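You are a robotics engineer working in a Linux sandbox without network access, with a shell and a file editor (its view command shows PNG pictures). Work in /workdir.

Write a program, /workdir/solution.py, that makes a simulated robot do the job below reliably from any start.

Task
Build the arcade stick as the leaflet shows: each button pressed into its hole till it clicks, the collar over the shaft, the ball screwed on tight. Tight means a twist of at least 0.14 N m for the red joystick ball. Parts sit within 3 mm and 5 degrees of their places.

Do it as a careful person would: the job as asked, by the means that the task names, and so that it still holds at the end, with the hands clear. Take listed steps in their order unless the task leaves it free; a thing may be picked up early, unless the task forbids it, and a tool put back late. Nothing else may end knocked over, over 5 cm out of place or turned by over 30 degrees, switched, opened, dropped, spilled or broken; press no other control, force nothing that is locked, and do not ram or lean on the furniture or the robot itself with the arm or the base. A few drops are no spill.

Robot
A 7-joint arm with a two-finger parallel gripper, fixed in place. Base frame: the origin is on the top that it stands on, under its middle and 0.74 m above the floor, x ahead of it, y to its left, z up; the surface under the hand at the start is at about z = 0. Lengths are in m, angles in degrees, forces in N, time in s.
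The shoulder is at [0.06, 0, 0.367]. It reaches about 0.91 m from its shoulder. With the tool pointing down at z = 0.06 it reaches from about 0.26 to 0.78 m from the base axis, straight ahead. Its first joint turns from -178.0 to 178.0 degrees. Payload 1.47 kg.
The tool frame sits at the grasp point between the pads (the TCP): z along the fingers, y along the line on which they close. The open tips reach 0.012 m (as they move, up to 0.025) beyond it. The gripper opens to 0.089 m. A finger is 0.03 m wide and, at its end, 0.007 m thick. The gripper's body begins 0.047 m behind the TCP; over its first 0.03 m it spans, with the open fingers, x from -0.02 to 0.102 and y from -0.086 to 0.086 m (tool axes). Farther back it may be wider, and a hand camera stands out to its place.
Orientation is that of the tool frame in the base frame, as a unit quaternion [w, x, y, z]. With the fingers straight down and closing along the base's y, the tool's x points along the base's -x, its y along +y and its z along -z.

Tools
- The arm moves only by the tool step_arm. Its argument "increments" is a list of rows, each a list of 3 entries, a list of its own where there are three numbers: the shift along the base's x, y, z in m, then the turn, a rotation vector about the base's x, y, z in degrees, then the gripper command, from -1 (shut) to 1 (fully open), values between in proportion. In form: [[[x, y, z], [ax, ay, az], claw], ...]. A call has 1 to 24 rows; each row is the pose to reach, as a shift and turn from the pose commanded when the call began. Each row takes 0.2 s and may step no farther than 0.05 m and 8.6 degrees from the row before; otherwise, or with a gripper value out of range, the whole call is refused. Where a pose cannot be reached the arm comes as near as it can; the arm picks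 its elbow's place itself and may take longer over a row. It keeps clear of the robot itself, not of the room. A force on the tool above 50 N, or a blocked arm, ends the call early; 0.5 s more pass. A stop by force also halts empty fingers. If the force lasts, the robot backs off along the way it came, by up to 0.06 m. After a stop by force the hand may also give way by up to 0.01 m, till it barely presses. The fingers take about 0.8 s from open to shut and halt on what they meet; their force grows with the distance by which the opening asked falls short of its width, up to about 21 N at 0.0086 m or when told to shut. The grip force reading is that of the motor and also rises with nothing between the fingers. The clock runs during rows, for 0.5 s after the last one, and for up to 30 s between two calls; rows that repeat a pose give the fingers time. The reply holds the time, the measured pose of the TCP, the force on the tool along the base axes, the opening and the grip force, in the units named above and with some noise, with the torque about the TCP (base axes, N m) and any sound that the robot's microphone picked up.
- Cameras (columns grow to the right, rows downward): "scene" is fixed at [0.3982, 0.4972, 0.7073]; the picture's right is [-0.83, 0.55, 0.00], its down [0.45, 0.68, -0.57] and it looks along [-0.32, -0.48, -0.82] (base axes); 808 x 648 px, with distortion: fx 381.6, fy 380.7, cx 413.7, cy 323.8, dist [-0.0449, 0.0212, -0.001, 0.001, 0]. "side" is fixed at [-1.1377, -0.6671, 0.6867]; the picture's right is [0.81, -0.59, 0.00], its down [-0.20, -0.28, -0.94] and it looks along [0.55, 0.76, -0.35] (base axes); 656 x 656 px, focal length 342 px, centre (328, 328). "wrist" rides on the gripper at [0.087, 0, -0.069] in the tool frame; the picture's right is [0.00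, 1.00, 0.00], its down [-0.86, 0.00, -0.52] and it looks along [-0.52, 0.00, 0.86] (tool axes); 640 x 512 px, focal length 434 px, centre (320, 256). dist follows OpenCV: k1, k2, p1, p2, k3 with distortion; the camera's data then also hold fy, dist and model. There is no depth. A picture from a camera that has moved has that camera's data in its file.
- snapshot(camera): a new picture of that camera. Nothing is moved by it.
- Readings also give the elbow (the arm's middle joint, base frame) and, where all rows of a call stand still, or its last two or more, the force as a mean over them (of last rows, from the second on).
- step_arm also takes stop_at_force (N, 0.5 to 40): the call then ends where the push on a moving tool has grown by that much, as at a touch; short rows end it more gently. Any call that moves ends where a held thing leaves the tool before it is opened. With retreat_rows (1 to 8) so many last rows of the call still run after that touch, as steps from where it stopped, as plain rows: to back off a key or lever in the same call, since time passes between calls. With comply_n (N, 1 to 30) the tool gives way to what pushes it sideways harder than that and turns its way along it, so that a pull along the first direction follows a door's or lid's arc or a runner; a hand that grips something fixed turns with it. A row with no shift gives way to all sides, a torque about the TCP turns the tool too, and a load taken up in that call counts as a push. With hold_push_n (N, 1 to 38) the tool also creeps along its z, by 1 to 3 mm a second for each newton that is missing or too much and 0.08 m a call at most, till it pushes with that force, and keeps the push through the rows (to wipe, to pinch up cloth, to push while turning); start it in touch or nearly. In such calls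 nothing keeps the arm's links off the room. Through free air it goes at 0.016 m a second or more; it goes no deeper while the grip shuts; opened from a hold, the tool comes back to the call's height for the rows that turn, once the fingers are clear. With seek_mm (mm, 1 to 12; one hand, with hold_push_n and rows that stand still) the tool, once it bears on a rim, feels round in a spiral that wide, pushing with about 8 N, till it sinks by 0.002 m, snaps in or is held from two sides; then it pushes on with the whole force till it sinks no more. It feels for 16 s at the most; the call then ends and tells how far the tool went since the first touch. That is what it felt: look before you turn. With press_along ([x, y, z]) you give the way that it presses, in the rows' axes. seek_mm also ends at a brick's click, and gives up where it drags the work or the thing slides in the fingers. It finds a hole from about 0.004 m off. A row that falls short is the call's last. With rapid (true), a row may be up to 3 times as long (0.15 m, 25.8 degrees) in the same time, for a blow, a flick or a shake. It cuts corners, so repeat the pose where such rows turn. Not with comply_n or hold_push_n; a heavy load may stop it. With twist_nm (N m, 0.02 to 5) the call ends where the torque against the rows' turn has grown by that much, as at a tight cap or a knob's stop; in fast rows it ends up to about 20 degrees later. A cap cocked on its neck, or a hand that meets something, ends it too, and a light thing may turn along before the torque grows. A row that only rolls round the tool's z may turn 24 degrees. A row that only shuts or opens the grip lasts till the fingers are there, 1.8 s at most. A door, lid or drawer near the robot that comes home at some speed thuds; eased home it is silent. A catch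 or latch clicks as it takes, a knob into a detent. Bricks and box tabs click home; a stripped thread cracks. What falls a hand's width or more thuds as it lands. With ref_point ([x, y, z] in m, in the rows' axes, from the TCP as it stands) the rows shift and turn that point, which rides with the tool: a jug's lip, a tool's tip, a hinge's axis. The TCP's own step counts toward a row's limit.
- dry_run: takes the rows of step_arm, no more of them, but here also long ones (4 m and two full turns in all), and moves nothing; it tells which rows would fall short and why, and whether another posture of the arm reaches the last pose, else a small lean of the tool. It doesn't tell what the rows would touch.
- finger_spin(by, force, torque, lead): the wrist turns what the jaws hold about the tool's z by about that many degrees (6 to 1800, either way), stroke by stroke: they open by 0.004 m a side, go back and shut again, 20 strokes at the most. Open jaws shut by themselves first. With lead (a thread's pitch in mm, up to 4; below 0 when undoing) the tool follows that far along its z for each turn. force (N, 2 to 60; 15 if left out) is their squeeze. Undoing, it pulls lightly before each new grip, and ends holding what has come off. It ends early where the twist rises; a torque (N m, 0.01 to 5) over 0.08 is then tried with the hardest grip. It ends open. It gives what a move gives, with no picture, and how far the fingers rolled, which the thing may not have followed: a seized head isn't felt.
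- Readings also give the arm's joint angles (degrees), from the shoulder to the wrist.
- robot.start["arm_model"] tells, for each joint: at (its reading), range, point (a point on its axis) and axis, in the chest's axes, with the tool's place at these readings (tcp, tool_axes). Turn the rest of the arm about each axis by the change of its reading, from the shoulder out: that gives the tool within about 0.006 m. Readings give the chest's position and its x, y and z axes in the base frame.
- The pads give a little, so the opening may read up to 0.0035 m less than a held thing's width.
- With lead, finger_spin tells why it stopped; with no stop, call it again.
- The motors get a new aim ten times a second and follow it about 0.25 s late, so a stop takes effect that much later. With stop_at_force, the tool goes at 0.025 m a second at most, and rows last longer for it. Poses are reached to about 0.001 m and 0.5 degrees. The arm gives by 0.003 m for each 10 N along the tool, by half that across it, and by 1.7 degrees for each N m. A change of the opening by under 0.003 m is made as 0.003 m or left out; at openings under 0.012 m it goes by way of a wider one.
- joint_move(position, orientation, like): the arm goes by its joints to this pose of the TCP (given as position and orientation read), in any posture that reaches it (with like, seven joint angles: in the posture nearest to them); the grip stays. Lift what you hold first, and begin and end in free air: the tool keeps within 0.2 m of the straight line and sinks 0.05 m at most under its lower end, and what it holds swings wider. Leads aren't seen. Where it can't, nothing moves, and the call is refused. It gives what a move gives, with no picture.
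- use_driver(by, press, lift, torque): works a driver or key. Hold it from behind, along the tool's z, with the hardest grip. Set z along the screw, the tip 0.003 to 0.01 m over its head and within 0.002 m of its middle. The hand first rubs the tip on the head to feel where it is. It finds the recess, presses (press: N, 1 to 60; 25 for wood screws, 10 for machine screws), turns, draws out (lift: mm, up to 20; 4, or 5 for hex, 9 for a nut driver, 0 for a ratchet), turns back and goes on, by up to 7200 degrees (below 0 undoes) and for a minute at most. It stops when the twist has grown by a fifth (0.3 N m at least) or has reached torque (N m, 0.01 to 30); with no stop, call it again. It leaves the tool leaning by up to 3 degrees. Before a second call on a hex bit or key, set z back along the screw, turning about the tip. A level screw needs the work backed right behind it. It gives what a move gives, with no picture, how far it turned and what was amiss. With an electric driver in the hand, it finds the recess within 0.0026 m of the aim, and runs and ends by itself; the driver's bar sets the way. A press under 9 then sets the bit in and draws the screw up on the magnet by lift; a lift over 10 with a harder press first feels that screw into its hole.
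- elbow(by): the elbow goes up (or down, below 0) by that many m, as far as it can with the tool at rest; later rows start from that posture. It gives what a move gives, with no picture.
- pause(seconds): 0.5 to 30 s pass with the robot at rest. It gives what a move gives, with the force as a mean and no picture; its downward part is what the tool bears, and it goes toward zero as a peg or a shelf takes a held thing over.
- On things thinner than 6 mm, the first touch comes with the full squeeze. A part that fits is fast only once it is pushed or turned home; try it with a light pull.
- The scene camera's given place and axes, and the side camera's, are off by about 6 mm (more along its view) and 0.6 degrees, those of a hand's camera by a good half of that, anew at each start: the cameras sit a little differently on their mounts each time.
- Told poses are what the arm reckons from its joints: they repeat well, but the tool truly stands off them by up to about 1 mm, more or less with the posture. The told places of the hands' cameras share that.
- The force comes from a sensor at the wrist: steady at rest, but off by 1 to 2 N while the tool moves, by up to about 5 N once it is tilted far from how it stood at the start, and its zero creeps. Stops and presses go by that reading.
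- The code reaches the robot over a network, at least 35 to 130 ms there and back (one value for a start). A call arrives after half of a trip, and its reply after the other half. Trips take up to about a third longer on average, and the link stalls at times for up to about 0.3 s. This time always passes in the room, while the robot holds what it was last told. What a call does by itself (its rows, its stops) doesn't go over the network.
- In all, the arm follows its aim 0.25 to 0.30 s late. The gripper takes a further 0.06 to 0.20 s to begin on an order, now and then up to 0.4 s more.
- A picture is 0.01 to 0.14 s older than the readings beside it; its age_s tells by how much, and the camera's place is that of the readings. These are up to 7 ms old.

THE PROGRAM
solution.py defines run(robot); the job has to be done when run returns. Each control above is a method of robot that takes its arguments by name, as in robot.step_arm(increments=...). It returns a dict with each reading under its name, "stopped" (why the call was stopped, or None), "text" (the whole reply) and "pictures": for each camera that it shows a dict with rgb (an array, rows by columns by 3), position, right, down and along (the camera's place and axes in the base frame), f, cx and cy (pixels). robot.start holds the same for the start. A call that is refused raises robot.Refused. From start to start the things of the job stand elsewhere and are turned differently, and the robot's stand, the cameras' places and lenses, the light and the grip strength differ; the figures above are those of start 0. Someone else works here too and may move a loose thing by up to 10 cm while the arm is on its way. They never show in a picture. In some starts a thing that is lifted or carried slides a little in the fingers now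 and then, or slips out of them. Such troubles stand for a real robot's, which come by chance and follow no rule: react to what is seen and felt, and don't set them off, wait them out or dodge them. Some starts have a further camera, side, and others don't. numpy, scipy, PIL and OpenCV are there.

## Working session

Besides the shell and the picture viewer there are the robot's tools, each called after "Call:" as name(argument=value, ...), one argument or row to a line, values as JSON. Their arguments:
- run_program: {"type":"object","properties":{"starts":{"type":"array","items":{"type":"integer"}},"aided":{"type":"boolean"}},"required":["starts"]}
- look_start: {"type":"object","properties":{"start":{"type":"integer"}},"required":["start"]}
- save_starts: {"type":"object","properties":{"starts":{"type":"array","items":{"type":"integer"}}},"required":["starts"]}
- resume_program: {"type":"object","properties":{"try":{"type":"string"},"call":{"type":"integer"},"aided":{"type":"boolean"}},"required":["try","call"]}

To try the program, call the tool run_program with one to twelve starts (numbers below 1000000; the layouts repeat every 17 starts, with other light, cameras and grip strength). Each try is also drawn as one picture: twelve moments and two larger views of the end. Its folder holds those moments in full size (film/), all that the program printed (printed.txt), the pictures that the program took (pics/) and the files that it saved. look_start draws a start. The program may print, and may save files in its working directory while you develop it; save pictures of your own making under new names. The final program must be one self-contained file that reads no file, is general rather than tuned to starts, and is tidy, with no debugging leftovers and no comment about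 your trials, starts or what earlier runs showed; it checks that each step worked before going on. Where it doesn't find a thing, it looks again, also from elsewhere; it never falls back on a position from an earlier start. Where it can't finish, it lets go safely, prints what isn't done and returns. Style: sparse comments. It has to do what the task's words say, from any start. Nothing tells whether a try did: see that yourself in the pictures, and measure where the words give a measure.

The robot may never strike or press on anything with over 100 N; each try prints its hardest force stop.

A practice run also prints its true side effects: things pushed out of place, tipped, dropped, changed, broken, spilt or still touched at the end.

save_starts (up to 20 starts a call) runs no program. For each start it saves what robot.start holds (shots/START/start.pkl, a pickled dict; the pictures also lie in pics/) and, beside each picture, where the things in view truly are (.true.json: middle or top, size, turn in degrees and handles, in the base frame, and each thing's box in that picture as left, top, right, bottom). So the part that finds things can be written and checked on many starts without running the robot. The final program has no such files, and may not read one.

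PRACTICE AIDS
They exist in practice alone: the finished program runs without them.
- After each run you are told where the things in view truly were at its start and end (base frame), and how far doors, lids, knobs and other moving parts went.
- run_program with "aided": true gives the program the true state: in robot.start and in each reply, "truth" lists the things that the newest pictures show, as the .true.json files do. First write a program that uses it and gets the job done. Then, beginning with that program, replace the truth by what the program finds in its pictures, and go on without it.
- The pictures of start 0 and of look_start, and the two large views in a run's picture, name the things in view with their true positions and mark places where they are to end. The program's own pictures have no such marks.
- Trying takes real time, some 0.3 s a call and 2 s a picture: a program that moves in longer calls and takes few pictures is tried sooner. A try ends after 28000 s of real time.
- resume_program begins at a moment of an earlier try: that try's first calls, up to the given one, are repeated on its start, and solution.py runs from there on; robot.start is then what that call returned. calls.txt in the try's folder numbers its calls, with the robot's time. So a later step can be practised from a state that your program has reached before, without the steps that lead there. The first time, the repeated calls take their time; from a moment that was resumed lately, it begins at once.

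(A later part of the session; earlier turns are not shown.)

```bash
cd /workdir && cat src/d_part.py src/f_scan.py src/g_arm.py
```

```text
def surface(shape):
    profile = np.array(shape.profile)
    between = [a + k * (b - a) for a, b in zip(profile, profile[1:]) if b[1] - a[1] > 0.004
               for k in np.linspace(0.1, 0.9, 9)]
    profile = np.array([*profile, *between])
    return (profile[:, None, :1] * circle(1.0, 0.0, 90)[:, 0] + profile[:, None, 1:] * UP).reshape(-1, 3)


def outline(view, shape, foot, axes):
    """Points (part frame) round a part's outline, and their outward normals in the picture."""
    skin = surface(shape)
    pixels = view.project(foot + skin @ axes.T)
    spokes = pixels - (pixels.min(0) + pixels.max(0)) / 2
    sector = np.floor(np.arctan2(spokes[:, 1], spokes[:, 0]) * 30 / np.pi)
    order = np.lexsort((np.linalg.norm(spokes, axis=1), sector))
    rim = order[np.r_[np.diff(sector[order]) > 0, True]]
    along = unit(np.roll(pixels[rim], -1, 0) - np.roll(pixels[rim], 1, 0))
    return skin[rim], np.c_[along[:, 1], -along[:, 0]]


def part_edges(view, shape, foot, axes, whole):
    """Points (part frame), normals and sides of a part's edges; unless whole, its foot may be hidden."""
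    eye = unit((view.eye - foot - shape.middle * axes[:, 2]) @ axes)
    points, normals = outline(view, shape, foot, axes)
    bare = whole | (points[:, 2] >= shape.sunk)
    groups = [(points[bare], normals[bare], 1)]
    for radius, height, side, least in shape.rings:
        if eye[2] > 0.3 and (side < 0 or not whole):
            local = circle(radius, height, 48)
            local = local[local[:, 1] @ eye > least]
            edges = local @ axes.T
            edges[:, 0] += foot
            groups.append((local[:, 0], side * edge_normals(view, edges), side))
    points, normals, sides = zip(*groups)
    return np.concatenate(points), np.concatenate(normals), np.repeat(sides, [len(p) for p in points])


def fit_part(view, part, spread, reach, whole=False):
    """Fits a part to its edges; spread tells how far it may be off ahead, sideways, in height and in tilt."""
    shape = SHAPES[part.kind]
    tone, centre, start = view.tone(shape.colour), middle(part), turn(lean(part.axis))
    scale, spread = view.scale(centre), np.array(spread)[[0, 1, 2, 3, 3, 3]] + 1e-5
    sideways = unit(view.axes[:, 0] * [1, 1, 0])
    frame = np.array([np.cross(UP, sideways), sideways, UP])
    x = np.zeros(6)

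    def placed(x):
        axes = turn(x[3:]) @ start
        return centre + x[:3] @ frame - shape.middle * axes[:, 2], axes

    def misses(x):
        foot, axes = placed(x)
        return np.sum((view.project(foot + points @ axes.T) - targets) * normals, 1)

    for span in np.geomspace(max(reach * scale, 3), 2, 4):
        foot, axes = placed(x)
        points, normals, sides = part_edges(view, shape, foot, axes, whole)
        pixels = view.project(foot + points @ axes.T)
        targets, strength, seen = find_edges(view, view.rgb if whole and span < 4 else tone, pixels, normals, span)
        inner = sides < 0
        if inner.any():
            targets[inner], strength[inner], _ = find_edges(view, view.grey, pixels[inner], normals[inner], max(span, 3))
        good = seen & (strength > 5)
        if good.sum() < 12:
            return part._replace(share=0.0)
        weight = good * np.sqrt(np.minimum(strength / np.median(strength[good]), 1)) * np.where(inner, 0.5, 1)
        x = least_squares(lambda x: np.r_[weight * robust(misses(x), span / 3), 0.7 * x / spread],
                          x, x_scale=spread, max_nfev=6).x
    met = good & (abs(misses(x)) < np.where(inner, max(0.0012 * scale, 1.2), 1.2))
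    groups = [inner | ~inner] if whole else [inner, ~inner]
    share = min(met[group].sum() / max(seen[group].sum(), 0.6 * group.sum()) for group in groups if group.any())
    foot, axes = placed(x)
    return Part(part.kind, foot, axes[:, 2], float(share))


def best_fit(view, guesses, spread, reach, whole=False):
    """The best of the fits from several guesses, the likeliest of which comes first."""
    best = None
    for guess in guesses:
        part = fit_part(view, guess, spread, reach, whole)
        if best is None or part.share > best.share + 0.03:
            best = part
        if best.share > 0.88:
            break
    return best


def around(part, distance):
    return [part, *(part._replace(foot=part.foot + shift) for shift in circle(distance, 0, 6)[:, 0])]


def blobs(view, centre, half):
    """Spots of a part's size that stand out all round in one of the parts' colours: colour, pixel, contrast."""
    cell = 0.002
    rgb, seen, places = level_map(view, 0.022, centre, half, cell)
    spokes = circle(1 / cell, 0, 16)[:, 0, :2]

    def at(image, radius):
        return np.array([np.roll(image, np.round(-radius * spoke).astype(int), (1, 0)) for spoke in spokes])

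    known = at(seen, 0.01) & at(seen, 0.02)
    found = []
    for colour, least in (("white", 0.07), ("yellow", 0.3), ("red", 0.3), ("blue", 0.3), ("green", 0.3)):
        image = np.log(rgb.min(2) + 20) if colour == "white" else likeness(rgb, colour) * (rgb.max(2) > 30)
        image = cv2.GaussianBlur(np.float32(image), (0, 0), 0.8)
        image = cv2.morphologyEx(image, cv2.MORPH_CLOSE, cv2.getStructuringElement(cv2.MORPH_ELLIPSE, (7, 7)))
        outside = np.where(seen, image, np.inf)
        drops = (np.maximum(at(image, 0.005), at(image, 0.01))
                 - np.minimum.reduce([at(outside, r) for r in (0.017, 0.023, 0.03)]))
        weakest = np.partition(np.where(known, drops, 1), 2, axis=0)[:3].mean(0)
        contrast = cv2.GaussianBlur(np.float32(np.maximum(weakest, 0) * (known.sum(0) > 9)), (0, 0), 1.5)
        peaks = (contrast > least) & (contrast == cv2.dilate(contrast, np.ones((17, 17))))
        found += [(colour, view.project(places[i, j]), contrast[i, j]) for i, j in np.argwhere(peaks)]
    return found


def over_case(case, point, margin=0.0):
    return bool(np.all(abs(to_local(case, point)[:2]) < np.add(CASE_HALF, margin)))


def identify(view, colour, pixel, case):
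    """The best fitting upright part of a colour near a pixel."""
    level = PANEL if over_case(case, view.on_level(pixel, PANEL + 0.012)[0]) else TRAY
    tone, fits = view.tone(colour), []
    for kind, shape in SHAPES.items():
        if shape.colour != colour:
            continue
        foot = np.r_[view.on_level(pixel, level + shape.middle + 0.002)[0, :2], level]
        if shape.rings:
            radius, height = shape.rings[0][:2]
            feet = foot + np.mgrid[-8:9, -8:9, :1].reshape(3, -1).T * 0.002
            inner, outer = (view.sample(tone, view.project(feet[:, None] + circle(radius + d, height, 32)[:, 0]))
                            for d in (-0.002, 0.002))
            foot = feet[np.clip(inner - outer, -25, 25).mean(1).argmax()]
        fits.append(fit_part(view, Part(kind, foot, UP, 0.0), (0.006, 0.006, 0.003, 0), 0.005))
    # A red button's outline can pass for the ball's, but not the other way round.
    return max(fits, key=lambda part: part.share + (part.kind == "red" and part.share > 0.6))


# A stance is the tool's x, y, z, then swing (the hand camera's bearing from straight outwards),
# pitch (camera up) and roll.
SHOULDER = np.array([0.06, 0.0, 0.0])
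OPEN = 0.089
TIP = 0.0244
CAMERA = np.array([0.087, 0.0, -0.069])
FLIP = np.diag([1.0, -1.0, -1.0])

# The wrist folds over, to either side, for work close to the base.
Posture = namedtuple("Posture", "like swings farthest")
PLAIN = Posture((0, 10, 0, 140, 0, 30, 0), (-120, 120), 0.70)
POSTURES = [PLAIN, Posture((-50, 20, 60, 145, 150, -30, -150), (-240, 0), 0.55),
            Posture((50, 20, -60, 145, -150, -30, 150), (0, 240), 0.55)]


class Setback(Exception):
    """A step went wrong and may be tried again."""


def azimuth(point):
    return np.arctan2(point[1], point[0] - SHOULDER[0])


def radius_of(points):
    return np.hypot(points[..., 0] - SHOULDER[0], points[..., 1])


def at_radius(stance, radius):
    stance = np.array(stance, float)
    stance[:2] = SHOULDER[:2] + radius * unit(stance[:2] - SHOULDER[:2])
    return stance


def at_height(stance, z):
    return np.r_[stance[:2], z, stance[3:]]


def tool_axes(stance):
    return turn(UP * (azimuth(stance) + stance[3])) @ turn([stance[5], -stance[4], 0.0]) @ FLIP


def stance_for(point, offset, swing, tilt):
    """The stance that brings an offset (tool frame) to a point."""
    position = point - tool_axes([*point, swing, *tilt]) @ offset
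    return np.r_[position, swing + wrap(azimuth(point) - azimuth(position)), tilt]


def reach(stance, posture):
    """The least and the greatest distance from the base axis at which a stance can be taken."""
    z, swing, pitch, roll = stance[2:]
    least = np.interp(z, [0.15, 0.2], [0.27, 0.258]) if posture is PLAIN else max(
        np.interp(z, [0.045, 0.09, 0.11, 0.12, 0.14, 0.3], [0.145, 0.157, 0.167, 0.18, 0.205, 0.25]),
        np.interp(abs(np.degrees(wrap(swing))), [40, 60, 90, 120, 180], [0.14, 0.165, 0.185, 0.2, 0.26]))
    gain = 0.24 * (pitch * np.cos(swing) - roll * np.sin(swing))
    return least + gain, posture.farthest + gain


def in_reach(stance, posture):
    return at_radius(stance, np.clip(radius_of(stance), *reach(stance, posture)))


def resample(path, pace):
    """Stances along a path, at most a row's shift and turn apart, without its first."""
    path = np.array(path)
    steps = np.diff(path, axis=0)
    spin = abs(np.diff(np.unwrap([azimuth(s) for s in path])) + steps[:, 3]) + np.linalg.norm(steps[:, 4:], axis=1)
    rows = np.maximum(np.linalg.norm(steps[:, :3], axis=1) / pace, np.degrees(spin) / 7.5)
    total = np.r_[0, np.cumsum(rows + 1e-9)]
    at = np.linspace(0, total[-1], int(np.ceil(total[-1])) + 1)[1:]
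    return list(np.array([np.interp(at, total, column) for column in path.T]).T)


def hand_points(opening):
    """Points on the fingers, the gripper's body, the camera and the wrist (tool frame)."""
    side = opening / 2
    sections = [(TIP, 0.013, side + 0.007), (0.01, 0.015, side + 0.011), (-0.02, 0.018, side + 0.026),
                (-0.047, 0.02, side + 0.042), (-0.08, 0.035, 0.07), (-0.13, 0.05, 0.05), (-0.2, 0.05, 0.05)]
    points = [(x * a, y * b, z) for z, x, y in sections for a in (-1, 0, 1)
              for b in ((-1, 1) if z > -0.03 else (-1, -0.5, 0, 0.5, 1))]
    points += [(x, y, z) for x, z in ((0.07, -0.08), (0.1, -0.06), (0.117, -0.09), (-0.06, -0.075), (-0.06, -0.12))
               for y in (-0.018, 0.018)]
    return np.array(points)


class Arm:
    def __init__(self, robot):
        self.robot, self.posture, self.swing, self.opening = robot, None, 0.0, OPEN
        self.heard = ""
        self.read(robot.start)

    def read(self, reading):
        w, x, y, z = reading["orientation"]
        self.position, self.axes = np.array(reading["position"]), Rotation.from_quat([x, y, z, w]).as_matrix()
        self.width, self.stopped = reading["grip_width"], reading["stopped"]
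        self.force, self.torque = np.array(reading["ft_force"]), np.array(reading["wrist_torque"])
        self.heard += "".join(line for line in reading["text"].splitlines() if line.startswith("heard"))
        tilt = lean(-self.axes[:, 2])
        ahead = turn(-tilt) @ self.axes[:, 0]
        heading = np.arctan2(ahead[1], ahead[0])
        roll, pitch, _ = turn(-UP * heading) @ tilt
        self.swing += wrap(heading - azimuth(self.position) - self.swing)
        self.stance = np.r_[self.position, self.swing, -pitch, roll]

    def row(self, shift, rotvec=(0, 0, 0)):
        return [list(map(float, shift)), list(map(float, np.degrees(rotvec))), 2 * self.opening / OPEN - 1]

    def rows(self, stances, position, axes):
        rows, last = [], np.zeros(3)
        for stance in stances:
            short = Rotation.from_matrix(tool_axes(stance) @ axes.T).as_rotvec()
            last = min(short, short - 2 * np.pi * unit(short), key=lambda rotvec: np.linalg.norm(rotvec - last))
            rows.append(self.row(stance[:3] - position, last))
        return rows

    def follow(self, legs, pace=0.04, **options):
        """Goes along legs of stances, pausing between them; tells whether it got to the end."""
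        path = [self.stance]
        for leg in legs:
            path += resample([path[-1], *leg], pace)
            path.append(path[-1])
        position, axes = self.position, self.axes
        for first in range(1, len(path), 22):
            part = path[first:first + 22]
            self.swing = part[len(part) // 2][3]
            self.read(self.robot.step_arm(increments=self.rows(part, position, axes), **options))
            if self.stopped:
                return False
            position, axes = part[-1][:3], tool_axes(part[-1])
        return np.linalg.norm(self.position - position) < 0.005

    def can_follow(self, stances):
        picks = np.unique(np.round(np.linspace(0, len(stances) - 1, 24)).astype(int))
        try:
            reply = self.robot.dry_run(increments=self.rows(np.array(stances)[picks], self.position, self.axes))
        except self.robot.Refused:
            return False
        return "fall short" not in reply["text"]

    def shift(self, by, pace=0.01, **options):
        count = int(np.clip(np.ceil(np.linalg.norm(by) / pace), 1, 23))
        rows = [self.row(np.multiply(by, k / count)) for k in (*range(1, count + 1), count)]
        self.read(self.robot.step_arm(increments=rows, **options))
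        return not self.stopped

    def grip(self, opening):
        self.opening = opening
        self.read(self.robot.step_arm(increments=[self.row(np.zeros(3))]))

    def jump(self, stance, posture):
        """Goes by the joints, which may change the posture."""
        like = np.array(posture.like) + np.degrees([azimuth(stance), 0, 0, 0, 0, 0, -stance[3]])
        x, y, z, w = Rotation.from_matrix(tool_axes(stance)).as_quat()
        try:
            reply = self.robot.joint_move(position=stance[:3].tolist(), orientation=[w, x, y, z],
                                          like=np.clip(like, -170, 170).tolist())
        except self.robot.Refused as refusal:
            raise Setback(f"the arm can't change its posture ({refusal})")
        self.swing = stance[3]
        self.read(reply)
        fifth = reply["joint angles"][4]
        self.posture = POSTURES[0 if abs(fifth) < 75 else 1 if fifth > 0 else 2]
```

```bash
cd /workdir && cat src/h_bench.py
```

```text
HIGH = 0.31
CRUISE = 0.15
SURE = 0.6


class Bench:
    """What is known of the table, and the hand's ways over it."""

    def __init__(self, robot):
        self.robot, self.arm = robot, Arm(robot)
        self.fix = np.zeros(6)
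        self.case = self.leaflet = self.held = None
        self.parts, self.hints, self.tidy = [], [], []
        self.seated, self.fitted = [], []

    def scene(self):
        return View(self.robot.snapshot(camera="scene")["pictures"]["scene"])

    def look(self):
        arm = self.arm
        view = View(self.robot.snapshot(camera="wrist")["pictures"]["wrist"], self.fix)
        arm.position = arm.stance[:3] = view.told - arm.axes @ CAMERA
        side, tip = arm.width / 2, np.interp(arm.width, [0.035, 0.05, 0.07, OPEN], [TIP, 0.0225, 0.0185, 0.012])
        for sign in (-1, 1):
            for sections in (((tip + 0.001, 0.014, 0.008), (tip - 0.03, 0.017, 0.012)),
                             ((tip - 0.016, 0.012, 0.016), (tip - 0.045, 0.017, 0.023), (tip - 0.07, 0.02, 0.03))):
                corners = [(x * a, sign * (side + b), z) for z, x, y in sections for a in (-1, 1) for b in (0, y)]
                view.hide(arm.position + np.array(corners) @ arm.axes.T)
        return view

    def on_case(self, place, z):
        return to_base(self.case, [*place, z])

    def room(self, points):
        """How far points are from the leaflet, the robot's plate and its column."""
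        x, y, z = np.moveaxis(points, -1, 0)
        gaps = [np.maximum.reduce([abs(x + 0.003) - 0.143, abs(y - 0.05) - 0.18, z - 0.102]), radius_of(points) - 0.065]
        if self.leaflet is not None:
            u, v, _ = np.moveaxis(to_local(self.leaflet, points), -1, 0)
            front = z * np.cos(LEAFLET_SLOPE) - v * np.sin(LEAFLET_SLOPE)
            gaps.append(np.maximum.reduce([abs(u) - LEAFLET_HALF, front, z - 0.27, v - 0.3]))
        return np.minimum.reduce(gaps)

    def hand(self, stance, opening):
        return stance[:3] + hand_points(opening) @ tool_axes(stance).T

    def cost(self, stance, opening, posture, others):
        """Grows as the hand nears something, hangs over unknown ground or winds up its wrist."""
        points = self.hand(stance, opening)
        local = to_local(self.case, points)
        beside = (abs(local[:, :2]) - CASE_HALF).max(1)
        gaps = [np.maximum(beside, points[:, 2] - PANEL - 0.009), points[:, 2]]
        tops = [(self.on_case(SHAFT, 0.11 if "ball" in self.fitted else SHAFT_TOP), 0.018)]
        for top, radius in tops + [(middle(part) + 0.018 * UP, SHAPES[part.kind].radius) for part in others]:
            gaps.append(np.maximum(np.linalg.norm((points - top)[:, :2], axis=1) - radius, points[:, 2] - top[2]))
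        stray = np.min([beside] + [np.linalg.norm((points - spot)[:, :2], axis=1) for spot in self.tidy], axis=0)
        wrist = (posture.like[6] - np.degrees(stance[3])) / 150
        cramped = (posture is PLAIN and stance[2] < 0.15) * max(0, 0.32 - radius_of(stance)) / 0.025
        return (4 * max(0, 1 - self.room(points).min() / 0.03) ** 2 + sum(2 * max(0, 1 - g.min() / 0.008) ** 2 for g in gaps)
                + 8 * np.max(np.clip(stray - 0.06, 0, 0.06) * (points[:, 2] < 0.125)) + 0.3 * wrist ** 4 + cramped)

    def options(self, point, offset, opening, tilt=(0, 0), others=()):
        """Stances that bring an offset to a point, as (cost, posture, stance), for each posture."""
        found = []
        for posture in POSTURES:
            for swing in np.radians(np.arange(posture.swings[0], posture.swings[1] + 1, 10)):
                stance = stance_for(point, np.array(offset), swing, tilt)
                least, most = reach(stance, posture)
                if least <= radius_of(stance) <= most:
                    found.append((self.cost(stance, opening, posture, others), posture, stance))
        return found

    def route(self, goal):
        """Up, across and down, high enough to clear the leaflet and far enough from the base."""
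        arm = self.arm
        tall = 0.11 if "ball" in self.fitted else SHAFT_TOP
        lowest = tall + 0.012 + (TIP if self.held is None else max(TIP, self.held.foot[2]))
        opening = max(arm.width, arm.opening)
        wanted = min(0.015, *(self.room(self.hand(s, opening)).min() - 0.003 for s in (arm.stance, goal)))
        for z in [*np.arange(lowest, HIGH, 0.04), HIGH]:
            corners = [arm.stance, *(at_height(s, max(z, s[2])) for s in (arm.stance, goal)), goal]
            legs = [[in_reach(s, arm.posture) for s in resample(pair, 0.012)] for pair in zip(corners, corners[1:])
                    if np.linalg.norm(pair[1] - pair[0]) > 0.003]
            if all(self.room(self.hand(s, opening)).min() > wanted for leg in legs for s in leg):
                break
        return [*legs[:-1], [*legs[-1][:-1], goal]] if legs else [[goal]]

    def move(self, legs):
        if not self.arm.follow(legs, 0.04 if self.held is None else 0.028):
            raise Setback(f"the hand didn't get there ({self.arm.stopped})")

    def change_posture(self, posture):
        """Takes a posture afresh, by way of the plain one."""
        arm = self.arm
        for step in [posture] if posture is arm.posture or PLAIN in (posture, arm.posture) else [PLAIN, posture]:
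            side = sum(step.swings) + sum(arm.posture.swings)
            bearings = azimuth(arm.position) + np.radians(np.arange(-60, 61, 15))
            spots = [np.r_[SHOULDER + [0.27 * np.cos(a), 0.27 * np.sin(a), 0.23], np.sign(side) * np.pi / 2, 0, 0]
                     for a in bearings if abs(a) < 2]
            spot = max(spots, key=lambda s: min(self.room(s[:3]), 0.2) - 0.1 * np.linalg.norm(s[:3] - arm.position))
            self.move(self.route(spot))
            arm.jump(spot, step)
            if arm.posture is not step:
                raise Setback("the arm took another posture")

    def approach(self, options, height):
        """Goes to a height above the best of the options that the arm can take, and returns that stance."""
        arm = self.arm

        def effort(option):
            cost, posture, stance = option
            return cost + (0.04 * abs(stance[3] - arm.swing) if posture is arm.posture else 0.6)

        options = sorted(options, key=effort)
        options = [option for option in options if option[0] < options[0][0] + 4]
        for posture in dict.fromkeys(option[1] for option in options):
            for afresh in (False, True) if posture is arm.posture else (True,):
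                if afresh:
                    self.change_posture(posture)
                for _, _, stance in [option for option in options if option[1] is posture][:12:2]:
                    above = at_height(stance, max(height, stance[2]))
                    while above[2] > stance[2] + 0.004 and reach(above, posture)[0] > radius_of(above):
                        above[2] -= 0.004
                    legs = self.route(above)
                    if arm.can_follow([*sum(legs, []), stance]):
                        self.move(legs)
                        return stance
        raise Setback("the place is out of reach")

    def view_of(self, point, height, swings=None):
        """A wrist picture of a point from about this height."""
        options = []
        for posture in POSTURES if height < 0.2 else [PLAIN]:
            for swing in swings or range(posture.swings[0], posture.swings[1] + 1, 15):
                stance = in_reach(np.r_[point[:2], height, np.radians(swing), 0, 0], posture)
                x, y, z = (point - stance[:3]) @ tool_axes(stance) - CAMERA
                aside = np.hypot(np.arctan2(-x, z) - 0.42, 0.7 * y / np.hypot(x, z))
                options.append((self.cost(stance, OPEN, posture, []) + 8 * aside ** 2, posture, stance))
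        self.approach(options, height)
        return self.look()

    def find_case(self, view):
        """Looks for the case where it was, then anywhere in the picture."""
        for guess in (lambda: self.case, lambda: search_case(view)[0]):
            pose, _, share = fit_case([view], guess(), self.seated)
            if share > 0.5:
                self.case = pose
                return True
        return False

    def case_spots(self):
        """Places to look at for the case: where the scene camera shows it, then all round."""
        pose, score = search_case(self.scene())
        spots = [SHOULDER + [0.34 * np.cos(a), 0.34 * np.sin(a), PANEL] for a in (0.0, 0.7, -0.7, 1.4, -1.4)]
        return [np.r_[pose[:2], PANEL]] * (score > 0.7) + spots

    def regain_case(self):
        if self.find_case(self.view_of(self.on_case((0, 0), PANEL), 0.19)):
            return
        if not any(self.find_case(self.view_of(spot, HIGH)) for spot in self.case_spots()):
            raise Setback("the case is nowhere to be seen")

    def survey(self):
        """Finds the case and the leaflet, and learns how the hand camera sits on its mount."""
        arm = self.arm
        arm.follow([[at_height(at_radius(arm.stance, 0.33), max(arm.position[2], 0.33))]])
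        spots = self.case_spots()
        self.case = np.r_[spots[0][:2], 0.0]
        arm.jump(np.r_[at_radius(spots[0], 0.34)[:2], 0.33, np.copysign(np.pi / 2, arm.swing), 0, 0], PLAIN)
        for _ in range(len(spots)):
            views = [self.view_of(spots.pop(0), HIGH, [np.copysign(90, arm.swing)])]
            arm.jump(arm.stance * [1, 1, 1, -1, 0, 0], PLAIN)
            views.append(self.look())
            (pose, score), (other, _) = sorted(map(search_case, views), key=lambda found: -found[1])
            if score < 0.7:
                continue
            spots.insert(0, np.r_[pose[:2], PANEL])
            if np.linalg.norm((other - pose)[:2]) < 0.03:
                pose[:2] = (pose + other)[:2] / 2
            pose, fix, share = fit_case(views, pose, self.seated, self.fix)
            if share < 0.6:
                continue
            self.case, self.fix = pose, fix
            self.leaflet, score = search_leaflet([self.scene(), *views], pose)
            if score < 0.3:
                self.leaflet = np.r_[self.on_case((0, CASE_HALF[1] + 0.02), 0)[:2], pose[2]]
            for view in views:
                self.add_hints(view)
            views += [self.view_of(self.on_case(place, PANEL), 0.17) for place in (SHAFT, HOLES[2][1])]
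            pose, fix, share = fit_case(views, pose, self.seated, fix)
            if share > 0.6:
                self.case, self.fix = pose, fix
                return
        raise Setback("the case is nowhere to be seen")

    def loose_blobs(self, view, centre, half):
        """Spots of colour that are neither printed on the leaflet nor already built in."""
        u, w = np.array([[-1, 1, 1, -1], [0, 0, 1, 1]])
        board = to_base(self.leaflet, on_leaflet(u * (LEAFLET_HALF + 0.005), w * (LEAFLET_SLANT + 0.01) - 0.005))
        rim = np.concatenate([np.linspace(board[i - 1], board[i], 30) for i in range(4)])
        rim = rim[(rim - view.eye) @ view.axes[:, 2] > 0.05]
        if len(rim) > 2:
            view.hide(rim)
        built = [HOLES[i][1] for i in self.seated] + [SHAFT] * bool(self.fitted)
        return [(colour, pixel, contrast) for colour, pixel, contrast in blobs(view, centre, half)
                if all(np.linalg.norm(view.on_level(pixel, PANEL + 0.003)[0] - self.on_case(place, PANEL)) > 0.018
                       for place in built + [hole[1] for hole in HOLES if colour == "green"])]

    def add_hints(self, view):
        for colour, pixel, contrast in self.loose_blobs(view, self.case, 0.6):
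            spot = view.on_level(pixel, 0.022)[0]
            odds = contrast - max(0, np.linalg.norm(spot[:2] - self.case[:2]) - 0.35)
            if 0.12 < radius_of(spot) < 0.85 and abs(azimuth(spot)) < 2.1 and odds > 0:
                self.hints.append((odds * (0.3 if over_case(self.case, spot, 0.02) else 1), colour, spot))

    def scan(self, view):
        """Renews the list of loose parts from a near view."""
        def shown(point):
            return view.sees(view.project(point + 0.02 * circle(1, 0, 6)[:, 0])).all() and view.scale(point) > 1100

        found = [identify(view, colour, pixel, self.case) for colour, pixel, _ in
                 self.loose_blobs(view, self.arm.position, 0.3) if view.scale(view.on_level(pixel, 0.022)[0]) > 1100]
        found = [part for part in found if part.share > SURE]
        self.parts = found + [old for old in self.parts if not shown(middle(old)) and
                              all(np.linalg.norm(middle(old) - middle(new)) > 0.025 for new in found)]
        self.hints = [hint for hint in self.hints if not shown(hint[2])]
        self.tidy += [part.foot for part in found if abs(part.foot[2] - TRAY) < 0.0025]

    def find(self, kind):
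        """The loose parts of a kind, looking for them in ever more places."""
        near = [(-0.26, 0), (0.26, 0), (0, 0)]
        wide = [(x, y) for y in (-0.17, 0.08) for x in (-0.2, 0.2, 0, -0.4, 0.4)]
        for places in ([], near, wide):
            if places:
                self.add_hints(self.scene())
            for place in [None, *places]:
                if place:
                    self.scan(self.view_of(self.on_case(place, TRAY), 0.19))
                for _ in range(3):
                    hints = [hint for hint in self.hints if hint[1] == SHAPES[kind].colour]
                    if hints and not any(part.kind == kind for part in self.parts):
                        best = max(hints, key=lambda hint: hint[0])
                        self.hints = [hint for hint in self.hints if hint is not best]
                        self.scan(self.view_of(best[2], 0.19))
                parts = [part for part in self.parts if part.kind == kind]
                if parts:
                    return parts
        raise Setback(f"the {kind} part is nowhere to be seen")
```

```bash
cd /workdir && cat src/i_job.py src/z_trace.py lib.py
```

```text
# Height on the part at which it is held, how far beyond the TCP, and the width there.
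GRIPS = {kind: (0.0235, 0.016, 2 * shape.radius) for kind, shape in SHAPES.items()}
GRIPS.update(collar=(0.0125, 0.0205, 0.018), ball=(0.016, 0.017, 0.035))
SEAT = PANEL - FLANGE
BALL_SEAT = 0.075
TWIST = 0.2
TRIES = 6


class Builder(Bench):
    def pick(self, kind, goal):
        """Takes a part in a way that also suits setting it down with its foot at goal."""
        arm = self.arm
        height, depth, width = GRIPS[kind]
        opening = width + 0.016
        part = min(self.find(kind), key=lambda part: radius_of(part.foot))
        point, others = part.foot + height * UP, [other for other in self.parts if other is not part]
        tilt = (np.clip(radius_of(point) - 0.69, 0, 0.1) / 0.24 - 0.14 * (min(radius_of(point), radius_of(goal)) < 0.17), 0)
        onward = self.options(goal + height * UP, [0, 0, depth], width, tilt)
        options = []
        for cost, posture, stance in self.options(point, [0, 0, depth], opening, tilt, others):
            then = [later + (0.04 * abs(end[3] - stance[3]) if way is posture else 3) for later, way, end in onward]
            options.append((cost + min(then, default=0), posture, stance))
        arm.opening = opening
        stance = self.approach(options, 0.12)

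        def aim(view):
            seen = best_fit(view, around(part, 0.004), (0.004, 0.004, 0.002, 0), 0.003)
            if seen.share < 0.5:
                self.parts = others
                self.scan(view)
                raise Setback(f"the {kind} part isn't where it was")
            level = min((0.0, TRAY, PANEL), key=lambda z: abs(z - seen.foot[2]))
            if abs(level - seen.foot[2]) < 0.0025:
                seen = fit_part(view, seen._replace(foot=np.r_[seen.foot[:2], level]), (0.004, 0.004, 0, 0), 0.002)
            return seen, stance_for(seen.foot + height * UP, [0, 0, depth], stance[3], tilt)

        part, stance = aim(self.look())
        self.move([[at_height(stance, part.foot[2] + 0.04 + TIP)]])
        if not arm.follow([[stance]], 0.01, stop_at_force=6):
            raise Setback("the fingers met something")
        part, stance = aim(self.look())
        foot = (part.foot - arm.position) @ arm.axes
        if np.linalg.norm(stance[:3] - arm.position) > 0.001:
            self.move([[stance]])
            foot = (part.foot - stance[:3]) @ arm.axes
        arm.grip(0.0)
        self.parts = others
        if abs(arm.width - width + 0.0005) > 0.003:
            arm.grip(opening)
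            raise Setback(f"the {kind} part isn't properly in the fingers")
        self.held = self.grasped = Part(kind, foot * [1, 0, 1], UP @ arm.axes, 1.0)
        self.taken_from = part.foot
        if not arm.shift(0.015 * UP, 0.005):
            raise Setback(f"the {kind} part didn't come up")

    def holding(self):
        return self.held is not None and self.arm.width > 0.6 * GRIPS[self.held.kind][2]

    def see_held(self, view):
        """Measures how the part sits in the fingers, and hides it from the view."""
        arm, shape = self.arm, SHAPES[self.held.kind]
        if not self.holding():
            raise Setback(f"the {self.held.kind} part has slipped out")
        was = self.grasped._replace(foot=arm.position + arm.axes @ self.grasped.foot, axis=arm.axes @ self.grasped.axis)
        guesses = [was._replace(foot=was.foot - slide * UP) for slide in (0, 0.003, 0.006, 0.009)]
        part = best_fit(view, guesses, (0.0002, 0.001, 0.003, 0.003), 0.002, True)
        askew = False
        if part.share < 0.8:
            tilts = [turn(angle * arm.axes[:, 1]) @ was.axis for angle in ((0, -0.2, 0.2) if shape.rings else (0,))]
            guesses = [guess._replace(foot=middle(guess) - shape.middle * axis, axis=axis)
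                       for guess in guesses for axis in tilts]
            loose = best_fit(view, guesses, (0.004, 0.001, 0.004, 0.2 * bool(shape.rings)), 0.004, True)
            askew = loose.share > part.share + 0.15
            part = loose if askew else part
        if part.share < 0.45:
            raise Setback(f"the {part.kind} part isn't in the fingers as it was")
        self.held = part._replace(foot=(part.foot - arm.position) @ arm.axes, axis=part.axis @ arm.axes)
        if askew:
            self.grasped = self.held
        view.hide(part.foot + 1.05 * surface(shape) @ turn(lean(part.axis)).T)

    def upright(self):
        """The tilt of the tool that stands the held part upright."""
        tilt = lean(FLIP @ self.held.axis)
        return tilt[1], -tilt[0]

    def hover(self, place, level, spare=0.0):
        """Brings the held part's foot just above a place on the case, by what the camera sees of both."""
        arm = self.arm
        options = self.options(self.on_case(place, level), self.held.foot, arm.width, self.upright())
        options = [option for option in options if np.degrees(option[2][3] - spare) >= option[1].swings[0] - 1]
        swing = self.approach(options, SHAFT_TOP + 0.012 + self.held.foot[2])[3]
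        for _ in range(5):
            view, expected = self.look(), self.on_case(place, level)
            self.see_held(view)
            if not self.find_case(view):
                self.regain_case()
                raise Setback("the case was out of sight")
            if np.linalg.norm(self.on_case(place, level) - expected) > 0.01:
                raise Setback("the case has moved")
            goal = stance_for(self.on_case(place, level + 0.004), self.held.foot, swing, self.upright())
            close = np.linalg.norm(goal[:3] - arm.position) < 0.0015
            if not close or np.linalg.norm((goal[:3] - arm.position)[:2]) > 0.0003:
                self.move([[at_height(goal, max(goal[2], arm.position[2]))], [goal]][bool(close):])
            if close:
                return
        raise Setback("the part can't be lined up")

    def foot(self):
        return self.arm.position + self.arm.axes @ self.held.foot

    def lower_onto(self, level, depth, enough):
        """Lowers the held part into a hole or over the shaft, feeling round for it if it bears on the rim."""
        arm = self.arm
        arm.shift((level - depth - self.foot()[2]) * UP, 0.003, stop_at_force=12)
        if self.foot()[2] > level - enough / 2 and self.holding():
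            arm.read(self.robot.step_arm(increments=[arm.row(np.zeros(3))] * 2, hold_push_n=6, seek_mm=3,
                                         press_along=[0, 0, -1]))
        if self.foot()[2] > level - enough:
            raise Setback(f"the {self.held.kind} part doesn't go in")

    def let_go(self):
        self.arm.grip(max(self.arm.width, GRIPS[self.held.kind][2]) + 0.009)
        self.held = None

    def seen_at(self, view, kind, place, levels):
        """The part that stands at a place on the case with its foot near one of the levels, if there is one."""
        self.find_case(view)
        guesses = [Part(kind, self.on_case(place, z), UP, 0.0) for z in levels]
        part = best_fit(view, guesses, (0.0005, 0.0005, 0.003, 0), 0.003, place == SHAFT)
        if part.share > 0.45 and np.linalg.norm(part.foot - self.on_case(place, part.foot[2])) < 0.0025:
            return part

    def press(self, place, top):
        """Presses a button that lies in its hole with the shut fingertips, till it clicks."""
        arm = self.arm
        point, tilt = self.on_case(place, top + 0.006), (-0.14 * (radius_of(self.on_case(place, 0)) < 0.17), 0)
        if np.linalg.norm(point - arm.position) > 0.04:
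            self.approach(self.options(point, [0, 0, TIP], 0.0, tilt), 0.12)
        self.move([[stance_for(point, [0, 0, TIP], arm.swing, tilt)]])
        arm.grip(0.0)
        arm.heard = ""
        arm.shift((SEAT + BUTTON - 0.007 - point[2]) * UP, 0.0015, stop_at_force=32)
        proud = (arm.position + TIP * arm.axes[:, 2])[2] - SEAT - BUTTON
        arm.shift(0.018 * UP, 0.006)
        if "snap" not in arm.heard and "click" not in arm.heard and proud > 0.0008:
            raise Setback("the button didn't click")

    def fit_button(self, index, again):
        colour, place, _ = HOLES[index]
        levels = SEAT + np.array([0.002, 0.009, 0.016])
        button = again and self.seen_at(self.view_of(self.on_case(place, PANEL), 0.14), colour, place, levels)
        if not button:
            if self.held is None:
                self.pick(colour, self.on_case(place, PANEL))
            self.hover(place, PANEL)
            self.lower_onto(PANEL, 0.005, 0.0025)
            self.let_go()
            button = self.seen_at(self.look(), colour, place, levels)
        if not button:
            raise Setback("the button isn't in its hole")
        self.press(place, button.foot[2] + BUTTON)
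        self.seated.append(index)

    def on_shaft(self, kind, levels):
        """The height of a part's foot on the shaft, or infinity where it isn't there."""
        part = self.seen_at(self.view_of(self.on_case(SHAFT, levels[0]), levels[0] + 0.09), kind, SHAFT, levels)
        return part.foot[2] if part else np.inf

    def fit_collar(self, again):
        if not again or self.on_shaft("collar", [PANEL]) > PANEL + 0.0025:
            if self.held is None:
                self.pick("collar", self.on_case(SHAFT, SHAFT_TOP))
            self.hover(SHAFT, SHAFT_TOP)
            self.lower_onto(SHAFT_TOP, SHAFT_TOP - PANEL - 0.002, 0.02)
            self.let_go()
            if self.on_shaft("collar", [PANEL]) > PANEL + 0.0025:
                raise Setback("the collar isn't down on the panel")
        self.fitted.append("collar")

    def start_thread(self):
        """Sets the held ball on the shaft and turns it till a light pull shows that the thread has taken."""
        arm = self.arm
        self.hover(SHAFT, SHAFT_TOP + 0.001, np.pi / 2)
        arm.shift(-0.009 * UP, 0.001, stop_at_force=3)
        foot, tilt = self.foot(), arm.stance[4:]
        self.move([[stance_for(foot - 0.0002 * angle * UP, self.held.foot, arm.swing - angle, tilt)
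                    for angle in np.linspace(0, np.pi / 2, 13)]])
        if arm.shift(0.005 * UP, 0.0005, stop_at_force=3 + max(arm.force[2], 0)) or not self.holding():
            raise Setback("the thread didn't take")
        self.let_go()

    def tighten(self, foot):
        arm = self.arm
        height, depth, width = GRIPS["ball"]
        arm.opening = width + 0.016
        stance = self.approach(self.options(self.on_case(SHAFT, foot + height), [0, 0, depth], arm.opening), 0.15)
        self.move([[stance]])
        for _ in range(5):
            arm.read(self.robot.finger_spin(by=1080, force=20, torque=TWIST, lead=1.15))
            if arm.stopped:
                break
        tight = "torque asked for" in (arm.stopped or "")
        if self.on_shaft("ball", [BALL_SEAT]) > BALL_SEAT + 0.002 or not tight:
            raise Setback("the ball isn't tight")

    def fit_ball(self, again):
        levels = [SHAFT_TOP, BALL_SEAT + 0.002]
        foot = self.on_shaft("ball", levels) if again else np.inf
        if foot > SHAFT_TOP + 0.003:
            self.fitted = ["collar"]
            if self.held is None:
                self.pick("ball", self.on_case(SHAFT, SHAFT_TOP))
            self.start_thread()
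            self.fitted.append("ball")
            foot = self.on_shaft("ball", levels)
        if foot > SHAFT_TOP + 0.003:
            raise Setback("the ball isn't on the shaft")
        self.tighten(foot)

    def recover(self):
        arm = self.arm
        if self.held is not None and not self.holding():
            self.hints.append((9, SHAPES[self.held.kind].colour, at_height(arm.position, 0.022)))
            self.held = None
        arm.shift(0.02 * UP)

    def steps(self):
        for colour in dict.fromkeys(hole[0] for hole in HOLES):
            holes = [i for i, hole in enumerate(HOLES) if hole[0] == colour]
            for i in sorted(holes, key=lambda i: radius_of(self.on_case(HOLES[i][1], 0))):
                yield f"{colour} button", partial(self.fit_button, i)
        yield "collar", self.fit_collar
        yield "ball", self.fit_ball

    def carry_out(self, name, step):
        for attempt in range(TRIES):
            try:
                step(attempt > 0 and self.held is None)
                return True
            except Setback as setback:
                print(f"{name}: {setback}")
                self.recover()
        return False


def run(robot):
    builder = Builder(robot)
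    if not builder.carry_out("survey", lambda again: builder.survey()):
        print("not done: the whole job")
        return
    for name, step in builder.steps():
        if not builder.carry_out(name, step):
            print("not done:", name)
            return
    builder.arm.follow([[in_reach(at_height(builder.arm.stance, 0.2), builder.arm.posture)]])
    print("done")


# ---- development trace ----
import pickle as _pickle, time as _time, traceback as _tb
_out = open('trace.txt', 'w', buffering=1)
_meta = []
np.set_printoptions(precision=1, suppress=True, linewidth=250)
def _log(*a): print(*a, file=_out)
_KNOWN = ('time','position','orientation','ft_force','wrist_torque','grip_width','finger_force','joint angles','elbow','chest position','chest axes','mean force','joints allow','stops so far','stopped')
class _Robot:
    def __init__(s, r): s._r = r; s.start = r.start; s.Refused = r.Refused; s.n = 0; s.truth = None
    def __getattr__(s, name):
        f = getattr(s._r, name)
        def call(**kw):
            s.n += 1
            try: r = f(**kw)
            except s._r.Refused as e:
                _log(s.n, name, 'REFUSED', e); raise
            opts = {k: v for k, v in kw.items() if k not in ('increments', 'position', 'orientation', 'like')}
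            if name == 'snapshot':
                pic = r['pictures'][kw['camera']]; b = _state.get('b')
                _meta.append(dict(n=s.n, cam=kw['camera'], pic={k: v for k, v in pic.items() if k != 'rgb'}, truth=r.get('truth'), sum=int(pic['rgb'].sum()),
                    state=None if b is None else dict(fix=b.fix, case=b.case, leaflet=b.leaflet, held=None if b.held is None else tuple(b.held), seated=list(b.seated), fitted=list(b.fitted), position=b.arm.position, axes=b.arm.axes, width=b.arm.width)))
                s.truth = r.get('truth'); _log(s.n, 'snap', kw['camera'], '#%d' % (len(_meta) - 1))
            elif name == 'dry_run':
                if 'every' not in r['text']: _log(s.n, 'dry', r['text'][:200])
            else:
                extra = [l for l in r['text'].split('\n') if not l.startswith(_KNOWN)]
                _log(s.n, name[:5], len(kw.get('increments', [])), opts or '', 't=%.1f' % r['time'], np.array(r['position']) * 1000, 'F', np.array(r['ft_force']), 'Tz', r['wrist_torque'][2], 'w=%.1f' % (r['grip_width'] * 1000), 'J', [int(j) for j in r['joint angles']], (r['stopped'] or '')[:90], extra or '')
            return r
        return call
_state = {}
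def _wrap(name, show):
    f = globals()[name]
    def g(*a, **k):
        r = f(*a, **k); s = show(r, a)
        if s is not None: _log('     ', name, s)
        return r
    globals()[name] = g
_wrap('fit_case', lambda r, a: (len(a[0]), r[0][:2] * 1000, round(np.degrees(r[0][2]), 2), None if r[1] is None else r[1] * 1000, round(r[2], 2)))
_wrap('search_case', lambda r, a: (r[0][:2] * 1000, round(np.degrees(r[0][2])), round(r[1], 2)))
_wrap('search_leaflet', lambda r, a: (r[0][:2] * 1000, round(np.degrees(r[0][2])), round(r[1], 2)))
_wrap('fit_part', lambda r, a: f'{r.kind} {r.foot * 1000} {np.degrees(lean(r.axis))[:2]} {r.share:.2f} {a[2]}' if r.share > 0.35 else None)
def _method(cls, name):
    f = getattr(cls, name)
    def g(self, *a, **k):
        _state['b'] = self
        _log('>>', name, *[x for x in a if isinstance(x, (str, int, float, tuple))])
        try: r = f(self, *a, **k)
        except Setback as e:
            _log('!!', name, e); raise
        if name == 'approach': _log('      stance', r[:3] * 1000, np.degrees(r[3:]), 'r=%.3f' % radius_of(r), 'best cost %.2f' % min(o[0] for o in a[0]), 'room %.3f' % self.room(self.hand(r, self.arm.opening)).min())
        if name == 'see_held': _log('      held', self.held.foot * 1000, np.degrees(self.upright()))
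        return r
    setattr(Builder, name, g)
for _n in ('survey', 'approach', 'pick', 'hover', 'see_held', 'lower_onto', 'press', 'recover', 'find', 'scan', 'stand_up', 'tighten', 'start_thread', 'set_down', 'seen_at', 'twist'):
    if hasattr(Builder, _n): _method(Builder, _n)
_run = run
def run(robot):
    t = _time.time(); c = _time.process_time()
    try: _run(_Robot(robot))
    except Exception:
        _log(_tb.format_exc()); print(_tb.format_exc()[-700:])
    _pickle.dump(_meta, open('meta.pkl', 'wb'))
    print('real %.0f s, cpu %.0f s' % (_time.time() - t, _time.process_time() - c))
exec(open('/workdir/dev.py').read())
class Run:
    def __init__(s,name):
        s.dir='/workdir/runs/'+name; s.M=pickle.load(open(s.dir+'/meta.pkl','rb'))
        s.files=[f for f in sorted(glob.glob(s.dir+'/pics/*.png'),key=lambda f:int(f.split('/')[-1].split('_')[0])) if not f.split('/')[-1].startswith('000')]
        if len(s.files)!=len(s.M):
            sums={int(cv2.imread(f).sum()):f for f in s.files}; s.files=[sums.get(m['sum']) for m in s.M]
    def pic(s,i): return dict(s.M[i]['pic'],rgb=cv2.imread(s.files[i])[:,:,::-1])
    def bench(s,i):
        st=s.M[i]['state']
        b=bench_for(s.pic(i),st['case'],st['leaflet'],st['fix'],st['width'],st['seated'],st['fitted'],st['position'],st['axes'])
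        b.arm.stance=np.r_[st['position'],0,0,0]
        b.held=None if st['held'] is None else Part(*st['held'])
        return b
    def truth(s,i,n): return [t for t in s.M[i]['truth'] if n in t['name']]
def label(im,t):
    im=np.ascontiguousarray(im); cv2.putText(im,str(t),(5,20),0,0.6,(0,255,255),2); return im
def bgr(v,g=0.8): return (255*(v.rgb/255)**g).astype(np.uint8)[:,:,::-1].copy()
def draw_case(v,pose,filled=()):
    im=bgr(v); e=case_edges(to_local(pose,v.eye),filled); px=v.project(to_base(pose,e[:,0]))
    for p in px[v.sees(px)]: cv2.circle(im,tuple(int(round(a)) for a in p),1,(255,0,255),-1)
    return im
def show(items,cols=3,scale=1.0):
    R={}; ims=[]
    for n,i in items:
        R.setdefault(n,Run(n)); ims.append(label(cv2.resize(cv2.imread(R[n].files[i]),(int(640*scale),int(512*scale)),interpolation=cv2.INTER_AREA),f'{n[-7:]} #{i}'))
    sheet(ims,cols)
```

```bash
cd /workdir && grep -h REFUSED runs/011_*/trace.txt | cut -c1-260 | sed 's/^[0-9]* //' | sort | uniq -c; cat dev.py; cat tr.sh; cat kin.py; cat src/e_leaflet.py; ls runs
```

```text
     19 joint_move REFUSED it found no way there; nothing moved
import glob,pickle,json,time,sys
for f in sorted(glob.glob('/workdir/src/[a-y]_*.py')): exec(compile(open(f).read(),f,'exec'))
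np.set_printoptions(precision=2,suppress=True,linewidth=170)
def draw(v,part,size=80,k=4,text="",whole=False):
    shape=SHAPES[part.kind]; axes=turn(lean(part.axis))
    size=int(0.027*v.scale(middle(part))); k=480/(2*size)
    u0=v.project(middle(part))-size
    im=cv2.warpAffine((255*(v.rgb/255)**0.6).astype(np.uint8)[:,:,::-1].copy(),np.array([[k,0,-k*u0[0]],[0,k,-k*u0[1]]],float),(480,480),flags=cv2.INTER_CUBIC)
    pts,n,m=part_edges(v,shape,part.foot,axes,whole)
    px=v.project(part.foot+pts@axes.T); ok=v.sees(px)
    for p,o in zip((px-u0)*k,ok): cv2.circle(im,tuple(int(round(a)) for a in p),2,(255,0,255) if o else (0,255,255),-1)
    cv2.putText(im,text,(4,16),0,0.55,(0,255,255),2)
    return im
def sheet(ims,cols=4,out='/workdir/v/m.jpg'):
    ims=list(ims)
    while len(ims)%cols: ims.append(ims[0]*0)
    cv2.imwrite(out,np.vstack([np.hstack(ims[i:i+cols]) for i in range(0,len(ims),cols)]),[cv2.IMWRITE_JPEG_QUALITY,92])
def truth_of(k):
    T={}
    for f in sorted(glob.glob(f'/workdir/shots/{k}/pics/*.true.json')):
        for t in json.load(open(f))['things']: T[(t['name'],tuple(t['centre']))]=t
    return list(T.values())
def named(T,n): return [t for t in T if n in t['name']]
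def leaf_truth(T):
    t=named(T,'leaflet')[0]; y=np.radians(t['yaw']); return np.r_[to_base([*t['centre'][:2],y],[0,-0.0965,0])[:2],y]
class _Pic:
    def __init__(s,pic): s.pic=pic
    def snapshot(s,camera): return {'pictures':{camera:s.pic}}
def bench_for(pic,case,leaflet,fix,width=0.089,seated=(),fitted=(),position=None,axes=None):
    import types
    b=Builder.__new__(Builder); v=View(pic)
    R=v.told_axes@np.array([[0,-0.856,-0.517],[1,0,0],[0,-0.517,0.856]]).T if axes is None else axes
    b.robot=_Pic(pic); b.arm=types.SimpleNamespace(width=width,axes=R,position=v.told-R@[0.087,0,-0.069] if position is None else position)
    b.fix=fix; b.case=case; b.leaflet=leaflet; b.seated=list(seated); b.fitted=list(fitted); b.parts=[]; b.hints=[]; b.tidy=[]; b.held=None
    return b
#!/bin/bash
# tr.sh run from-pattern [n] [occurrence]
f=runs/$1/trace.txt; l=$(grep -n -- "$2" $f | sed -n "${4:-1}p" | cut -d: -f1)
tail -n +$l $f | head -${3:-40} | sed 's/np.float64//g; s/array//g' | cut -c1-${W:-220}
import pickle, numpy as np
from scipy.spatial.transform import Rotation as Rot
def rodr(w,a):
    K=np.array([[0,-w[2],w[1]],[w[2],0,-w[0]],[-w[1],w[0],0]])
    return np.eye(3)+np.sin(a)*K+(1-np.cos(a))*K@K
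class Kin:
    def __init__(s,start):
        m=start['arm_model']; c=np.array(start['chest position']); A=np.array(start['chest axes']).T
        s.q0=np.radians(m['at']); s.lim=np.radians(m['range'])
        s.pt=np.array(m['point'])@A.T+c; s.ax=np.array(m['axis'])@A.T; s.ax/=np.linalg.norm(s.ax,axis=1)[:,None]
        s.tcp=A@np.array(m['tcp'])+c; s.R0=Rot.from_matrix(A@np.array(m['tool_axes']).T).as_matrix()
    def fk(s,q):
        R=np.eye(3); t=np.zeros(3); P=[]; W=[]
        for i in range(7):
            P.append(R@s.pt[i]+t); W.append(R@s.ax[i])
            Ri=rodr(s.ax[i],q[i]-s.q0[i]); t=t+R@(s.pt[i]-Ri@s.pt[i]); R=R@Ri
        return R@s.tcp+t, R@s.R0, np.array(P), np.array(W)
    def ik(s,p,R,q,fix=None,it=100):
        q=np.array(q,float)
        for _ in range(it):
            x,Rm,P,W=s.fk(q)
            e=np.r_[p-x,0.3*Rot.from_matrix(R@Rm.T).as_rotvec()]
            if np.linalg.norm(e)<1e-5: break
            J=np.vstack([np.cross(W,x-P).T,0.3*W.T])
            if fix is not None: J[:,fix]=0
            d=J.T@np.linalg.solve(J@J.T+1e-5*np.eye(6),e)
            q+=d*min(1,0.3/np.abs(d).max())
        return (q+np.pi)%(2*np.pi)-np.pi,np.linalg.norm(e)
def down(yaw,pitch=0): return (Rot.from_euler('z',yaw,degrees=True)*Rot.from_euler('y',180+pitch,degrees=True)).as_matrix()
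if __name__=='__main__':
    np.set_printoptions(precision=3,suppress=True,linewidth=150)
    k=Kin(pickle.load(open('shots/0/start.pkl','rb')))
    x,R,P,W=k.fk(np.zeros(7)); print(x,R,P,W,sep='\n')
    for r in (0.15,0.2,0.25,0.3,0.4,0.5):
      for seed in ([0,0,0,140,0,40,0],[0,20,0,140,170,-20,170]):
        for j3 in (0,20,40,60):
            sd=np.radians(seed); sd[2]=np.radians(j3); sd[0]=-np.radians(j3)
            q,e=k.ik(np.array([0.06+r,0,0.075]),down(180),sd,fix=2)
            print(r,np.round(np.degrees(q)),round(e,4),k.fk(q)[2][3])


# The leaflet's frame lies under the middle of its foot, y pointing behind it.
LEAFLET_HALF, LEAFLET_SLANT, LEAFLET_SLOPE = 0.21, 0.30, np.radians(60)

# Its larger pictures: left, right, bottom, top (cm, along the board), brightness, yellowness.
LEAFLET_PRINT = [
    (9, 15.8, 1.2, 8, 0.1, 0), (4.5, 9, 1.2, 8, 0.5, 1), (-12, -4.5, 2, 7, 0.1, 0), (-15.5, -11, 3, 8, 0.5, 1),
    (-16.5, -11, 19, 23, 0.1, 0), (-19.5, -16, 20.5, 24.5, 0.5, 1), (-10, -2, 18.5, 22, 0.5, 0),
    (3, 10, 18.5, 24, 0.5, 0), (-19, -11, 9.5, 16, 0.5, 0), (14, 19, 19, 23, 0.5, 0),
    (-8, -1, 9.5, 15, 0.7, 0.7), (3, 8, 9.5, 14, 0.7, 0.7),
]


def on_leaflet(u, w):
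    return np.stack([u, w * np.cos(LEAFLET_SLOPE), 0.005 + w * np.sin(LEAFLET_SLOPE)], -1)


def search_leaflet(views, case):
    """Matches the leaflet's print in the space behind the case: its pose and a score of up to 1."""
    pose, ranges = np.r_[to_base(case, [0, 0.17, 0])[:2], case[2]], np.array([0.2, 0.12, 0.55])
    for pitch, counts in ((2.0, (21, 17, 13)), (1.0, (9, 9, 9)), (1.0, (7, 7, 7))):
        u, w = (a.ravel() for a in np.meshgrid(np.arange(-23 + pitch / 2, 23, pitch), np.arange(pitch / 2, 32, pitch)))
        wanted = np.where(((abs(u) < 21) & (w < 30))[:, None], [1.0, 0.0], [0.4, 0.0])
        for left, right, bottom, top, *looks in LEAFLET_PRINT:
            wanted[(u > left) & (u < right) & (w > bottom) & (w < top)] = looks
        grid = np.stack(np.meshgrid(*(np.linspace(-r, r, n) for r, n in zip(ranges, counts))), -1).reshape(-1, 3)
        poses = np.c_[to_base(pose, grid * [1, 1, 0])[:, :2], pose[2] + grid[:, 2]]
        board = on_leaflet(u / 100, w / 100)
        points = np.array([to_base(p, board) for p in poses])
        total, weight = np.zeros(len(poses)), np.full(len(poses), 0.15 * len(u))
        for view in views:
            pixels = view.project(points)
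            facing = np.cross(points[:, 5] - points[:, 0], points[:, -1] - points[:, 0])
            seen = view.sees(pixels) & (np.sum(unit(facing) * unit(view.eye - points[:, len(u) // 2]), 1) > 0.15)[:, None]
            image = cv2.GaussianBlur(np.dstack([view.grey, likeness(view.rgb, "yellow")]), (0, 0), 2 * pitch)
            mask, count = seen[..., None], np.maximum(seen.sum(1), 1)
            a, b = ((x - (x * mask).sum(1, keepdims=True) / count[:, None, None]) * mask
                    for x in (view.sample(image, pixels), wanted[None]))
            match = (a * b).sum(1) / np.sqrt((a * a).sum(1) * (b * b).sum(1) + 1e-3)
            total, weight = total + count * (match @ [0.6, 0.4]), weight + count
        best = np.argmax(total / weight)
        pose, ranges = poses[best], 2.4 * ranges / (np.array(counts) - 1)
    return pose, float(total[best] / weight[best])
002_start9
003_start9
004_start2
005_start9
006_start2
007_start9
008_start2
008_start9
010_start0
010_start11
010_start2
010_start5
010_start8
010_start9
011_start1
011_start10
011_start11
011_start3
011_start4
011_start5
011_start6
011_start7
011_start8
011_start9
```

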